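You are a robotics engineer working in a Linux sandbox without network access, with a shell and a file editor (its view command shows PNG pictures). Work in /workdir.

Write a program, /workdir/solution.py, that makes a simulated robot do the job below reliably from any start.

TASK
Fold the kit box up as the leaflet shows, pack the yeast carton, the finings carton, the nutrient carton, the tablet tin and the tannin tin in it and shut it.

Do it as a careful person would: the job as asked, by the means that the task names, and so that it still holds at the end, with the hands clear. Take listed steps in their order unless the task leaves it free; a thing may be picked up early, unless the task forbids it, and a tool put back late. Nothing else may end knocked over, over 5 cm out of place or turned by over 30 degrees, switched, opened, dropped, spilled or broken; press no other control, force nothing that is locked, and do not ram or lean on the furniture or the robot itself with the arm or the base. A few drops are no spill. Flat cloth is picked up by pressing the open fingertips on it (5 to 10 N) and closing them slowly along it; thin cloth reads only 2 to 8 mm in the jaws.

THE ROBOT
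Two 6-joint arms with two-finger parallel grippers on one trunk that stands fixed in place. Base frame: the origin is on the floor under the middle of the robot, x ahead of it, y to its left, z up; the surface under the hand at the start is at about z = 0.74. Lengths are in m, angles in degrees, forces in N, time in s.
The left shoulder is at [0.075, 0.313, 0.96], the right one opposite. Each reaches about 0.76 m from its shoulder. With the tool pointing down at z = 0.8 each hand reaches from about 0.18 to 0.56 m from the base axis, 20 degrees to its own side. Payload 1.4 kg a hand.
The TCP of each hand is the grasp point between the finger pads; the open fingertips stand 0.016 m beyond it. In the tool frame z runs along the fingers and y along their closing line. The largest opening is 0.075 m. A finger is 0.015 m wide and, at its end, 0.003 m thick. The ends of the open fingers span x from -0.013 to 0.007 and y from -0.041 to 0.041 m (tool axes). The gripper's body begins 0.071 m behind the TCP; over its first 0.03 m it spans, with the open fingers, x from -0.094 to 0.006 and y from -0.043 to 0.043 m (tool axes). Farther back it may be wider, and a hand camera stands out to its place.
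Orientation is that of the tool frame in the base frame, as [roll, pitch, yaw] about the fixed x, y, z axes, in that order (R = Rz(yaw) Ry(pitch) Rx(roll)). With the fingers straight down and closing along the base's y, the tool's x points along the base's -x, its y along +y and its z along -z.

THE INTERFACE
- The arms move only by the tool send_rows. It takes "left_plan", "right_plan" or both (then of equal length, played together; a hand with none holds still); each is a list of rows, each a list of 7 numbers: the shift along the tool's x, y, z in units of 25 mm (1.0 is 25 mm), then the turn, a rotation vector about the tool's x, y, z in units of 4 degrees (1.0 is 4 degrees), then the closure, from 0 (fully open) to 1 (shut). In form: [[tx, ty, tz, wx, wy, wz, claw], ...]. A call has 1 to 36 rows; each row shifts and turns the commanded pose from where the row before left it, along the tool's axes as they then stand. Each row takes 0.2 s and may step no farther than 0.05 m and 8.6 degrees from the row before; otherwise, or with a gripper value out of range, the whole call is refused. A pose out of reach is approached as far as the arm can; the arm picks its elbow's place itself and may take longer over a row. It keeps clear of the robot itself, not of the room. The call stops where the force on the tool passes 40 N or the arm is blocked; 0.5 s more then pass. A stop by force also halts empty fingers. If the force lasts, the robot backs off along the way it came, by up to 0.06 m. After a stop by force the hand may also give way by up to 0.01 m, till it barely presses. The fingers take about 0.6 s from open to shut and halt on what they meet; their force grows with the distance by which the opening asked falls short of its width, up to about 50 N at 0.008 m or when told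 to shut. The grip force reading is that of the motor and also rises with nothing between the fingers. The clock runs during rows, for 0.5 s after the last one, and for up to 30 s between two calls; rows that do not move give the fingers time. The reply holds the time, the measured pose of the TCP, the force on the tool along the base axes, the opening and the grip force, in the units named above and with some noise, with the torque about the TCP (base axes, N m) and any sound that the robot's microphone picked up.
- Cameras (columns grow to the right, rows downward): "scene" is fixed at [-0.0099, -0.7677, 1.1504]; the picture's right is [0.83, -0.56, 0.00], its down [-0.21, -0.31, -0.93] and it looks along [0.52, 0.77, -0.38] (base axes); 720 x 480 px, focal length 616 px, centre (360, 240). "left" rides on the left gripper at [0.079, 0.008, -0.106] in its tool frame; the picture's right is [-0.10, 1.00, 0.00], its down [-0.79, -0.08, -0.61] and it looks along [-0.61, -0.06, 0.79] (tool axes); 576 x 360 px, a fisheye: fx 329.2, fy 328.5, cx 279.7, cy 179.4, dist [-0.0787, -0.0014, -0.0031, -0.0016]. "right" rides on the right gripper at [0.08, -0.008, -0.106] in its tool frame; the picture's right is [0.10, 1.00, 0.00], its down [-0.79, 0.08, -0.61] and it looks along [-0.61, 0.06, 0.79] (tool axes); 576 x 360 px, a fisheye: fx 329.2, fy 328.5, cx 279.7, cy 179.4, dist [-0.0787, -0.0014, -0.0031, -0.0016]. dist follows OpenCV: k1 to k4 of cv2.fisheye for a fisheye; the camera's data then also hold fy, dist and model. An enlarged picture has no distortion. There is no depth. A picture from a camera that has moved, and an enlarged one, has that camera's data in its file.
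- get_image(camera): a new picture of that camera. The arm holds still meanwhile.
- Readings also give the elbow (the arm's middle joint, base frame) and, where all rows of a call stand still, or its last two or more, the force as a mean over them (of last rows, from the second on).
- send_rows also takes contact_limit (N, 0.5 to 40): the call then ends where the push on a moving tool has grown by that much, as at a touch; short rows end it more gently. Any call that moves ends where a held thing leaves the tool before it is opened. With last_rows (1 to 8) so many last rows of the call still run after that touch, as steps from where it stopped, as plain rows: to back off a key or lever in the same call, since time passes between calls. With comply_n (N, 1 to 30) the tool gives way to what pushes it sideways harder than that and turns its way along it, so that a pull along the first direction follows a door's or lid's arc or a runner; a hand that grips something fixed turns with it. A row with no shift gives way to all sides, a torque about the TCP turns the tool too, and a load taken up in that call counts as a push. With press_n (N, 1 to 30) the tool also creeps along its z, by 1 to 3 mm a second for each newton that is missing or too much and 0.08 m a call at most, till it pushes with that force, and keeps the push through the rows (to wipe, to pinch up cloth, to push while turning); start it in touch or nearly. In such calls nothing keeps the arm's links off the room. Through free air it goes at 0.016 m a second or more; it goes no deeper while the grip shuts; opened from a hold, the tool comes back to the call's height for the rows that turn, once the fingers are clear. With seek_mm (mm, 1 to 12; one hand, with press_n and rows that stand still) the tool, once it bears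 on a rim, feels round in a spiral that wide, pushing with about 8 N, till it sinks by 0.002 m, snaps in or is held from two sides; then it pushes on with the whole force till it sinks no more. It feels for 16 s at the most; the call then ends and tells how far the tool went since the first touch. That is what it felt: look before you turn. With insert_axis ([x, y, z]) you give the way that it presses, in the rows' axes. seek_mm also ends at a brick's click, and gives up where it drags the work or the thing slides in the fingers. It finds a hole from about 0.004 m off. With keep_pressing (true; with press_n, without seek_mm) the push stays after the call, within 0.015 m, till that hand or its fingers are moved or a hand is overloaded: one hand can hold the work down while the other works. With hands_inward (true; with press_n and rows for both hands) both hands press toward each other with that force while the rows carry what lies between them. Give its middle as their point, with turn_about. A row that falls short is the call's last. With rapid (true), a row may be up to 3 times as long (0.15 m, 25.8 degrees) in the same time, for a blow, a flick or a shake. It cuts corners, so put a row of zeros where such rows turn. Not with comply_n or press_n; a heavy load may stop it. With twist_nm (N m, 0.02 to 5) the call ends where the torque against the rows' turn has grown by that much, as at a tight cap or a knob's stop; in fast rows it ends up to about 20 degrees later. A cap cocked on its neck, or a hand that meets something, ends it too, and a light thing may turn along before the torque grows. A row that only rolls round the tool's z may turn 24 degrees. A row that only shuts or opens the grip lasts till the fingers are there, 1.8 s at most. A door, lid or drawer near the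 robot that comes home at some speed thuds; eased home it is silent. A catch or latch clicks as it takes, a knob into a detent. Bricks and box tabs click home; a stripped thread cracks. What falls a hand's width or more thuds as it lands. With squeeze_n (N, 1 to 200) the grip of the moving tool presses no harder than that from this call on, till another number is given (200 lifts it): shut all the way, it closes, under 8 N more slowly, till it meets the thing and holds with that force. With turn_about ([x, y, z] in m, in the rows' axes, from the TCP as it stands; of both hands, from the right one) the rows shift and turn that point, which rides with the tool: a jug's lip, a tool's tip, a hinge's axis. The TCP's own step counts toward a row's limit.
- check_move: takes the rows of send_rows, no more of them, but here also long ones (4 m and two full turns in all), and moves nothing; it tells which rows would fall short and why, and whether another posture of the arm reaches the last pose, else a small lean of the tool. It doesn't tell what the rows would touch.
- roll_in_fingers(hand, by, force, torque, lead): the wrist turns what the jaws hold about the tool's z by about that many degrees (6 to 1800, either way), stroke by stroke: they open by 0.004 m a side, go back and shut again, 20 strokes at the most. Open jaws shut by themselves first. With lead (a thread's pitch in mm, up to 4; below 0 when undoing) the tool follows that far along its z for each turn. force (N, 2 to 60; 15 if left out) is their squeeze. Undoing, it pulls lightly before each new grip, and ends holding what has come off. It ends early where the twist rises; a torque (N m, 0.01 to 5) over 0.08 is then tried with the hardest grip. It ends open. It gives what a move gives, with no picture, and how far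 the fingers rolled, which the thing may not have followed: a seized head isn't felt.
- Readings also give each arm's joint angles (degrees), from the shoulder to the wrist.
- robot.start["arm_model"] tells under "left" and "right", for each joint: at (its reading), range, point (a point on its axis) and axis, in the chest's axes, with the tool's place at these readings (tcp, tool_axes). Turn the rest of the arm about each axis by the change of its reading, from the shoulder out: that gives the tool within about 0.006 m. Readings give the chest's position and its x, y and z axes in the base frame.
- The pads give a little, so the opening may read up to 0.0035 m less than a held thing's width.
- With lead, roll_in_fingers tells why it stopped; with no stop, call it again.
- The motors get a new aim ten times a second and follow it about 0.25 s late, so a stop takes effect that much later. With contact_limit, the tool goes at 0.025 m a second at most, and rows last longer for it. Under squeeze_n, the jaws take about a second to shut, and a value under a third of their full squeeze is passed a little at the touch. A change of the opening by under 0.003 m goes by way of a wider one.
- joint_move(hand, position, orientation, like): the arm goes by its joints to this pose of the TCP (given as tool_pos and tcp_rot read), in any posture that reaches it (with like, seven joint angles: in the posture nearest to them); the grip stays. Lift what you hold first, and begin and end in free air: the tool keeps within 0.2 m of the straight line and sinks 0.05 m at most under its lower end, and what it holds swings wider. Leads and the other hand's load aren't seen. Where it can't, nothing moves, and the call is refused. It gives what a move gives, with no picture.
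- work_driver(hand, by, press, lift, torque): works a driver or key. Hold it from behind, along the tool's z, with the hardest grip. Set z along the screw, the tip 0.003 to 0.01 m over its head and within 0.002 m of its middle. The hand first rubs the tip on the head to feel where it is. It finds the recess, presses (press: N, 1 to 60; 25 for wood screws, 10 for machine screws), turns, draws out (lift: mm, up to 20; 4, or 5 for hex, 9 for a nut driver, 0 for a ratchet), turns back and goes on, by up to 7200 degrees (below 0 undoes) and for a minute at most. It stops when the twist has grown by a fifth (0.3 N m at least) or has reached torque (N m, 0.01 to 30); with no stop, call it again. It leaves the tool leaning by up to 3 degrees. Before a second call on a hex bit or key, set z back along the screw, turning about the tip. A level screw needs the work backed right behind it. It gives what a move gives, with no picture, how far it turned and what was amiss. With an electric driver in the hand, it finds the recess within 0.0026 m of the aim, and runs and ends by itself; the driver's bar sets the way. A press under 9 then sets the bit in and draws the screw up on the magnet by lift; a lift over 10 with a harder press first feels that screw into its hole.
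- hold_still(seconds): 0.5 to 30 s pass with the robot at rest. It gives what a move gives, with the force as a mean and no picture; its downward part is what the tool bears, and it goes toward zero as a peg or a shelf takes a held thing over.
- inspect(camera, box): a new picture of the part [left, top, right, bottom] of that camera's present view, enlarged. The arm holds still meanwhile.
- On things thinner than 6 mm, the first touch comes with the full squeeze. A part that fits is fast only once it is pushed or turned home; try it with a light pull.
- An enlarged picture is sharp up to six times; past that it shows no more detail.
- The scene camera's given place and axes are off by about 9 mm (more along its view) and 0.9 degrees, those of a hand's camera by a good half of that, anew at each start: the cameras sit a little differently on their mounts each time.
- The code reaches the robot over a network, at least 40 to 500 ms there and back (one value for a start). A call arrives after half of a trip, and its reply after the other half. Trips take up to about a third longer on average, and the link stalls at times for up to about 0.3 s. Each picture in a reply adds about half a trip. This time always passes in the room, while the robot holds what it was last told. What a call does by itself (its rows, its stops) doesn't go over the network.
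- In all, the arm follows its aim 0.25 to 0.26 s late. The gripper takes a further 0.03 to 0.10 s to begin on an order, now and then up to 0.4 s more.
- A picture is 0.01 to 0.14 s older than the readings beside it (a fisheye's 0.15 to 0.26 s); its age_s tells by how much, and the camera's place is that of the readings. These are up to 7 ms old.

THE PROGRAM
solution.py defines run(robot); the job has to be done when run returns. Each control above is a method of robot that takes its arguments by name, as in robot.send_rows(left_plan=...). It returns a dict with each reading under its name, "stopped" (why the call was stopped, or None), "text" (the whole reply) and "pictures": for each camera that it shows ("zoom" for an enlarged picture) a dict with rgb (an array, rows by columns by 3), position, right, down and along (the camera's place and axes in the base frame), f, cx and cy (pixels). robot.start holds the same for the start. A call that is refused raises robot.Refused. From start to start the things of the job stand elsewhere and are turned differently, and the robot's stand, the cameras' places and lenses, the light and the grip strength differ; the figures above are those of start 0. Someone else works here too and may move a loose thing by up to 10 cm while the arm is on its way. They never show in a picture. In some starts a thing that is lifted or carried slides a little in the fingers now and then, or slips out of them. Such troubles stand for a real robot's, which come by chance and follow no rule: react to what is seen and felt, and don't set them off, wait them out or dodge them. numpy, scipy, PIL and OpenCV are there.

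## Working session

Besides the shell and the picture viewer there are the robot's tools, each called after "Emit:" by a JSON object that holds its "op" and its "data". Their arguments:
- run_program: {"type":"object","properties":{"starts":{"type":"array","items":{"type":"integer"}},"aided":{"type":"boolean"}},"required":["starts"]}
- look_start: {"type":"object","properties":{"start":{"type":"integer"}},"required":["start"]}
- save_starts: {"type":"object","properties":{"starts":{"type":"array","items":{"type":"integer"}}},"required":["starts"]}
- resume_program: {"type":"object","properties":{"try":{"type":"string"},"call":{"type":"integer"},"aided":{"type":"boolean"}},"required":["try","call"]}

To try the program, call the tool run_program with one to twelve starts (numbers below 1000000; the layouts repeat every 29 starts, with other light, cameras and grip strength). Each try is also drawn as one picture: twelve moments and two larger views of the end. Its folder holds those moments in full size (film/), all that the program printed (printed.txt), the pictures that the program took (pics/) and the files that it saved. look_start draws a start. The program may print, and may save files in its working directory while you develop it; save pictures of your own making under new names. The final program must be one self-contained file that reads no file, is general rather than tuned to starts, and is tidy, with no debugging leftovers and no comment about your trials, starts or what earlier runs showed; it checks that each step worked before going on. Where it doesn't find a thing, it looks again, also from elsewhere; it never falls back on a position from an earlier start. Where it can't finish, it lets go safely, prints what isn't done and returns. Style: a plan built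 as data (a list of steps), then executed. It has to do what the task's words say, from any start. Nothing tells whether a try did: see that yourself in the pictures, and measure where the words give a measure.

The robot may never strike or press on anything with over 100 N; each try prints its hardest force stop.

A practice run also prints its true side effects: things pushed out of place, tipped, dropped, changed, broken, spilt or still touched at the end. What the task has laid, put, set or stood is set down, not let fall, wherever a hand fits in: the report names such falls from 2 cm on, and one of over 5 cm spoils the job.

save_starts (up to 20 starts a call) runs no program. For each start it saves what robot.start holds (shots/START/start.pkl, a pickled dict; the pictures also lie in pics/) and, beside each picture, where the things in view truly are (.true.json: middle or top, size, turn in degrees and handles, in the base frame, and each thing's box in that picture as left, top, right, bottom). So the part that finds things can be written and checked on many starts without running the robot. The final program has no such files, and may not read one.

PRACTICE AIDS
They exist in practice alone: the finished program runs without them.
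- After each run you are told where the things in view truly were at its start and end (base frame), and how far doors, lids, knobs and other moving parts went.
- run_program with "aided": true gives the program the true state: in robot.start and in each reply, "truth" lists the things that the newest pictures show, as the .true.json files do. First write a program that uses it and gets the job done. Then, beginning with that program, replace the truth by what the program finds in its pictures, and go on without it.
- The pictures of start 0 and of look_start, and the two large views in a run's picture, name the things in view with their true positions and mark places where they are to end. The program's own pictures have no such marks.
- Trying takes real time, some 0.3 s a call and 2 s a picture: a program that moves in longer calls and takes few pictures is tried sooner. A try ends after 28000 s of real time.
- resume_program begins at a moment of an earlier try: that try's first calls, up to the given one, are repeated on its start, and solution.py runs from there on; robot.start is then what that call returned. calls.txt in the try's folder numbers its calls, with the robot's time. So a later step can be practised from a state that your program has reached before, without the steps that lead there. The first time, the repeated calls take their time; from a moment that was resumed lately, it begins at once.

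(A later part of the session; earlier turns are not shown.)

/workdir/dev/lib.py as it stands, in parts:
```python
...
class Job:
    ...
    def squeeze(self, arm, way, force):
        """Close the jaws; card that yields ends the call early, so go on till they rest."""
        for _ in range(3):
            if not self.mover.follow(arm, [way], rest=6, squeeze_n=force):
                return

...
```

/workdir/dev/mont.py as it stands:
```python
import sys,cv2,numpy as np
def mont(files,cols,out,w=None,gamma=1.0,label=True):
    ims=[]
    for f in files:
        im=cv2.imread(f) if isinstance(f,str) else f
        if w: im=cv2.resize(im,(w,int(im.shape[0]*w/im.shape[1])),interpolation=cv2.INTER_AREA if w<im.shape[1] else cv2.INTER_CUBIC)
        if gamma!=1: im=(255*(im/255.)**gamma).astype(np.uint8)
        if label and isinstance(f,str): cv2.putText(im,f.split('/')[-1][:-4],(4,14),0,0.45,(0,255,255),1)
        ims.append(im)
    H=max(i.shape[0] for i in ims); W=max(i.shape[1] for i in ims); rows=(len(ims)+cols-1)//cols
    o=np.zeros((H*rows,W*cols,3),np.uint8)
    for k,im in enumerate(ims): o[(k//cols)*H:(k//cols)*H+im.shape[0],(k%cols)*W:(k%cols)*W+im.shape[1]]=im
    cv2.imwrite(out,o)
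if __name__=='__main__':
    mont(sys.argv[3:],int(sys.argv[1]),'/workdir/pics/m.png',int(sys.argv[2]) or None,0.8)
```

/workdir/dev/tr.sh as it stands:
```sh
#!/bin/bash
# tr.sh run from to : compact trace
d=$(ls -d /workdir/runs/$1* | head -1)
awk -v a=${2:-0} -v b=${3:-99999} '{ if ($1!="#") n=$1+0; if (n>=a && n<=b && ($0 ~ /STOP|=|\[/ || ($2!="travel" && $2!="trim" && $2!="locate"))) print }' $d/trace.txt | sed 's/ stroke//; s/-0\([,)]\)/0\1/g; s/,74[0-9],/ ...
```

View /workdir/runs/035_start12/film.png

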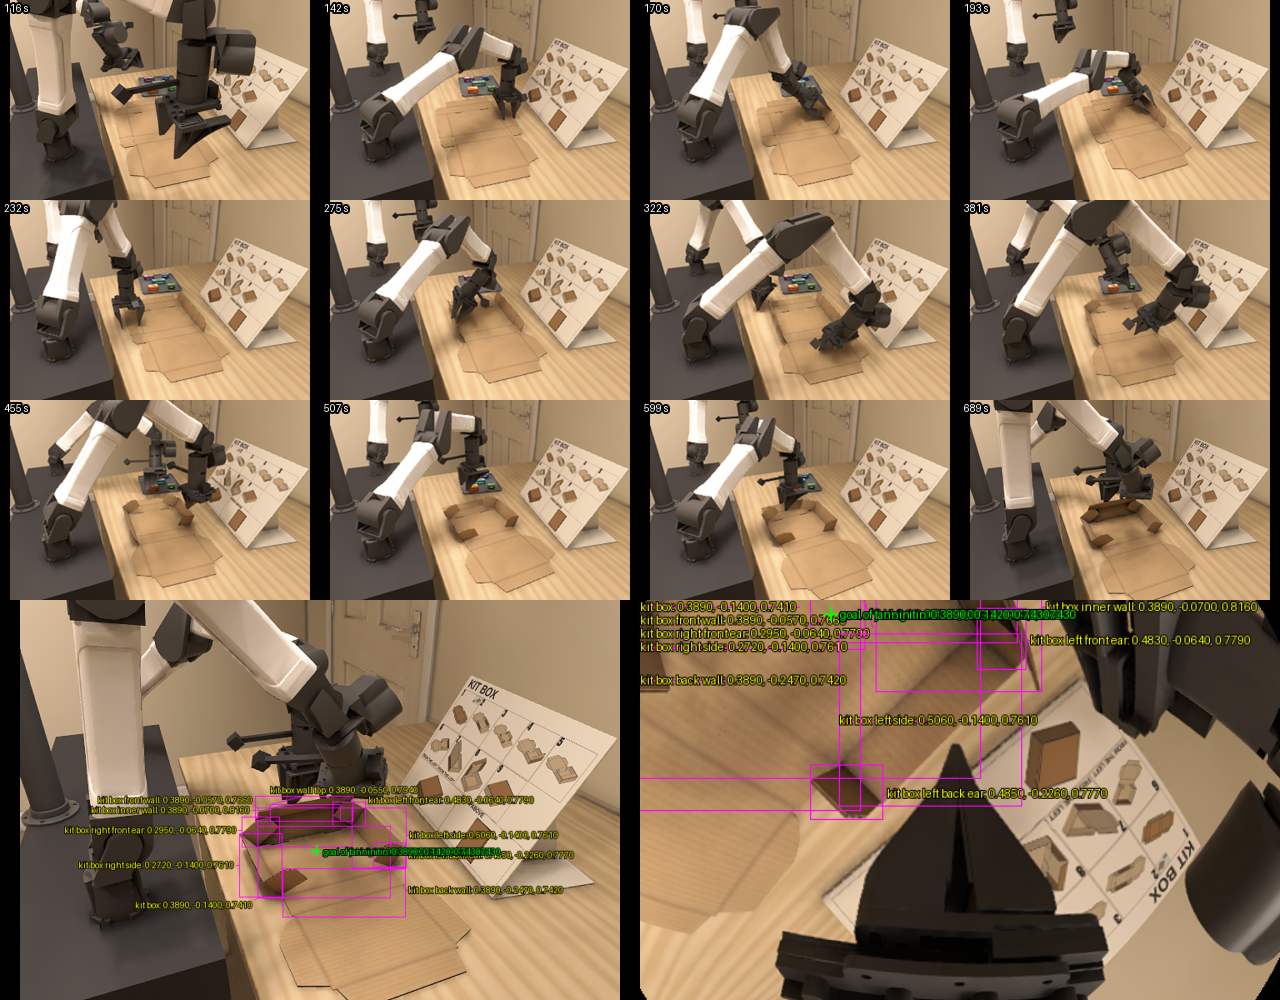

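```bash
cd /workdir/dev
./tr.sh 034 60 135 130; ./tr.sh 031 60 300 130 | grep -A9 '^# wing-' | head -24
```

```text
61 travel R(129,22,49) m(5,-3,-1) z(1,-1) F(-1,0,2) o59.9 g0 box=392,-80,173,0
63 R(128,24,8) m(-1,-1,0) z(-3,0) F(0,1,1) o64.9 g0
66 R(130,25,3) m(2,0,2) z(-2,0) F(-2,1,15) o64.7 g0
67 R(130,25,3) m(0,0,-10) z(-2,0) F(-2,4,5) o64.7 g0
68 squeeze R(125,24,3) m(2,-1,-6) z(-2,0) F(5,2,16) o48.4 g16
69 R(126,24,3) m(2,-1,-6) z(-2,0) F(5,1,18) o48.6 g16
70 R(126,24,3) m(2,-1,-6) z(-2,0) F(5,2,18) o48.6 g16
71 R(125,24,3) m(2,-1,-6) z(-2,0) F(5,1,17) o48.5 g17
72 R(118,25,18) m(-11,-4,-11) z(40,0) F(4,1,9) o42.8 g0 box=403,-80,172,0 side+=15
73 R(123,26,12) m(0,-3,-6) z(20,0) F(-1,-2,4) o41.7 g0
74 R(137,26,57) m(0,0,-2) z(0,0) F(-1,-2,-1) o66.9 g0 box=410,-84,172,0
76 R(129,24,7) m(1,-1,-1) z(-3,0) F(-1,0,1) o66.9 g0
79 R(130,23,3) m(2,-2,2) z(-3,0) F(0,-1,17) o64.8 g0
80 R(131,23,3) m(1,-2,-10) z(-2,0) F(-1,1,2) o64.8 g0
81 squeeze R(126,22,3) m(7,-5,-7) z(-1,-1) F(3,1,10) o44.9 g12 box=406,-82,172,0
82 R(117,21,21) m(-2,-5,-8) z(41,0) F(4,1,8) o40.9 g9 side+=60
83 R(125,21,13) m(3,-2,-4) z(16,-1) F(0,-3,5) o40.3 g5 side+=35
84 R(132,25,57) m(0,2,-3) z(1,0) F(-2,-1,-1) o64.6 g0 box=407,-84,173,0 side+=28
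86 R(126,27,8) m(-1,2,0) z(-3,0) F(0,0,0) o67.4 g0
88 R(128,24,3) m(1,-1,2) z(-2,0) F(-1,0,15) o62.3 g0
89 R(128,24,3) m(0,-1,-9) z(-2,0) F(-3,1,5) o62.0 g0
90 squeeze R(124,23,4) m(4,-3,-5) z(-1,0) F(2,2,12) o39.6 g16 box=405,-83,173,0 side+=30
91 R(113,22,19) m(-4,-3,-6) z(41,0) F(3,1,9) o33.8 g9 side+=78
92 squeeze R(116,23,27) m(-2,-3,7) z(43,0) F(3,1,11) o31.6 g2 box=414,-84,173,0 side+=76 STOP row 5 (right hand): the held thing l
93 squeeze R(110,24,31) m(0,-1,11) z(43,1) F(0,-1,1) o22.3 g6 box=406,-85,172,0 side+=87 STOP row 3 (right hand): the held thing l
94 squeeze R(107,24,28) m(-2,-1,7) z(43,1) F(-2,-3,14) o22.3 g6
95 squeeze R(96,24,12) m(-9,-1,-4) z(42,1) F(1,0,10) o10.5 g2 side+=124 STOP row 7 (right hand): the held thing left
96 squeeze R(96,24,7) m(-10,-1,-9) z(41,1) F(-4,0,8) o10.3 g0
97 squeeze R(96,23,6) m(-5,0,-7) z(42,0) F(4,2,7) o2.3 g30 side+=131
98 R(101,24,8) m(7,7,-1) z(-4,1) F(0,0,9) o2.3 g31 box=403,-90,174,0 side+=85
99 R(106,18,51) m(-1,-1,-6) z(-1,0) F(1,0,-1) o26.2 g0 box=405,-90,173,0 side+=74
# {box: (405, -90, 742, 173.0, 0), side+: 73.9, back ear+: -0.3}
# arrange [0.05] [0.15] [  0. -30.   0.] 10.00
104 slide R(106,-2,24) m(-2,-2,1) z(-17,0) F(0,-1,2) o30.5 g0
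106 squeeze R(106,1,22) m(0,1,-1) z(-17,0) F(0,0,1) o1.9 g59 box=403,-90,173,0 side+=72
107 slide R(106,1,23) m(-1,1,-3) z(-16,1) F(-1,-2,-1) o2.6 g20 box=404,-120,-177,0
108 trim R(106,1,27) m(-1,0,0) z(-17,0) F(0,-2,-1) o2.6 g20 box=405,-119,-177,1
109 slide R(106,2,21) m(-2,1,-2) z(-17,0) F(0,-1,1) o30.5 g0 box=405,-119,-177,0
110 slide R(108,3,75) m(-5,-2,2) z(-17,-1) F(1,0,-1) o30.5 g0 box=410,-117,-178,0
# side- right 49 [0.14] [-101.5   25.     0. ] [-0. -1. -0.]
115 R(-129,23,8) m(-1,-2,0) z(3,0) F(3,1,1) o65.3 g0
118 R(-125,27,-3) m(3,2,-4) z(3,0) F(4,2,14) o65.2 g0
119 R(-123,28,-5) m(2,3,-10) z(4,0) F(-2,0,16) o65.5 g0
120 squeeze R(-119,27,-5) m(3,2,-8) z(4,0) F(-3,1,18) o55.3 g17 box=412,-117,-178,0
121 R(-121,27,-5) m(2,3,-8) z(4,0) F(-1,1,18) o55.3 g16
122 R(-120,28,-5) m(2,3,-8) z(4,0) F(-1,1,18) o55.3 g16
123 R(-120,28,-5) m(2,3,-8) z(4,0) F(-3,1,19) o55.3 g16
124 R(-108,28,15) m(7,2,-13) z(-46,0) F(6,3,18) o40.9 g0 box=407,-117,-178,0
125 R(-115,27,11) m(-2,2,-4) z(-27,0) F(2,0,8) o41.1 g0
126 R(-127,24,54) m(-2,0,1) z(-1,0) F(4,0,0) o65.1 g0 box=403,-118,-178,0
128 R(-130,24,8) m(-2,-1,0) z(2,0) F(4,1,1) o65.1 g0
131 R(-127,27,-3) m(1,2,-4) z(3,0) F(-1,1,15) o65.1 g0
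132 R(-125,28,-4) m(2,3,-10) z(4,0) F(4,1,16) o65.0 g0
133 squeeze R(-120,25,-5) m(3,3,-8) z(4,0) F(-5,0,17) o54.3 g16 box=405,-118,-179,0
134 R(-122,26,-5) m(1,3,-8) z(4,0) F(-5,-1,16) o53.9 g17
135 R(-121,25,-5) m(2,3,-8) z(4,0) F(-5,0,16) o53.9 g16
# wing- True {'box': (394, -85, 741, 176.0, 0), 'wing-': 79.2, 'back ear-': 0.3, 'flap': 0.7, 'side-': 0.4, 'back ear+': -1.2}
208 travel R(113,223,71) m(-5,1,-4) z(-1,0) F(-2,-1,0) o56.2 g0 side+=73
211 R(110,223,4) m(-8,1,-4) z(-3,0) F(-1,0,2) o56.2 g0
214 R(124,222,0) m(6,0,-2) z(-2,0) F(6,4,31) o56.0 g0
215 R(127,221,-1) m(2,-1,-1) z(-1,0) F(6,4,36) o56.0 g0
216 reseat joint_move
217 squeeze R(116,223,2) m(-2,1,2) z(-2,0) F(6,0,20) o43.7 g16
218 R(104,223,17) m(-14,1,-3) z(47,-1) F(5,0,9) o34.1 g0 box=401,-84,177,0 wing+=8
219 R(124,222,3) m(1,2,3) z(0,1) F(-1,0,8) o52.4 g0 box=397,-87,176,0
220 R(123,221,66) m(0,1,5) z(0,0) F(0,0,-1) o52.4 g0
```

```bash
cd /workdir/dev; grep -n "def " fold0.py; sed -n '/def sweep/,/^    def [a-z_]*(self.*$/p' fold0.py | head -60; cat ../runs/035_start12/calls.txt | sed -n '100,104p' | cut -c1-200
```

```text
10:    def __init__(self, box, name, length, along, camera_side, pin):
17:    def way(self, tilt, opening, press=0.0, share=1.0, lift=0.0, pull=0.0):
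25:    def span(self, tilt, fold):
33:    def carried(self, tilt, rest):
38:    def measure(self, arm):
45:def ease(arm, ways):
56:def stepped(ways):
65:    def __init__(self, robot, mover, box):
69:    def locate(self):
72:    def tip_height(self, arm):
75:    def travel(self, arm, way, clear=0.075):
78:        def raised(w):
88:    def set_down(self, arm, crease, tilt, opening, press, share):
97:    def creases(self, arm, name, length, alongs, pin, tilts):
106:    def slide_blank(self, arm, shift, press=9):
113:    def pinch_up(self, arm, name, length, alongs=(0.0,), squeeze=9, press=12, pull=5, strokes=4):
124:            def squeezing(tilt, force, share, span):
147:    def sweep_over(self, arm, name, length, goal, alongs=(0.0,), rest=None, verbose=False):
172:    def st(self, arm, crease, name):
176:    def fold_up(self, arm, name, length, rest, goal, alongs=(0.0,), verbose=False):
188:    def park(self, arm):
196:    def hold_down(self, arm, point, away, force=14):
209:    def let_up(self, arm):
213:    def turn_ear(self, arm, name, goal=140):
219:        def grip(camera, fold, opening, lift=0.0):
    def sweep_over(self, arm, name, length, goal, alongs=(0.0,), rest=None, verbose=False):
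        """Fold a raised flap over to the goal angle."""
        mover, log = self.mover, self.robot
        rest = self.box.angles[name] if rest is None else rest
        pin = min(length + 0.007, FULL_OPENING - 0.005 - length * np.cos(np.radians(min(rest, 90))))
        crease, lean = self.creases(arm, name, length, alongs, pin, (48, 44, 40, 35, 30) if pin < length else (30, 25))
        self.set_down(arm, crease, 1, FULL_OPENING, 12, 1)
        out = [self.st(arm, crease, name)]
        crease.pin = crease.measure(arm)[0]
        tilts = np.linspace(0, lean, 10)
        folds = [min(t + 88, crease.carried(t, rest) + 6 + max(0, crease.carried(t, rest) - t - 45)) for t in tilts]
        ways = [crease.way(t, min(FULL_OPENING, crease.span(t, f)), 12) for t, f in zip(tilts, folds)]
        mover.follow(arm, stepped(ways), squeeze_n=10); out.append(self.st(arm, crease, name))
        last = max(0.0, crease.span(lean, goal))
        ways = stepped([crease.way(lean, o, 12) for o in np.linspace(ways[-1].opening, last, 8)])
        for part in ([ways] if not verbose else [[w] for w in ways]):
            for _ in range(3):
                if not mover.follow(arm, part, rest=3, squeeze_n=20): break
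            out.append(self.st(arm, crease, name))
        if verbose: log.zoom(apply(crease.frame, crease.point + 0.02 * UP), 0.06)
        mover.follow(arm, between(crease.way(lean, arm.opening, 8), crease.way(lean, 0.06, 8), 0.008)
                     + between(crease.way(lean, 0.06, 8), crease.way(0, FULL_OPENING, 4)))
        mover.line(arm, crease.way(0, FULL_OPENING, lift=0.07), 0.015, free=True)
        print('sweep', name, 'pin', round(pin * 1000), lean, out, '->', log.ang(name))

    def st(self, arm, crease, name):
100 209.7 s send_rows
101 210.0 s get_image
102 213.3 s send_rows
103 214.6 s send_rows
104 215.9 s send_rows
```

```bash
cd /workdir; python3 dev/mont.py 3 500 runs/035_start12/pics/356_zoom.png runs/035_start12/pics/360_left.png runs/035_start12/pics/361_right.png runs/035_start12/pics/364_left.png runs/035_start12/pics/365_right.png runs/035_start12/pics/370_right.png
```

```text
(no output)
```

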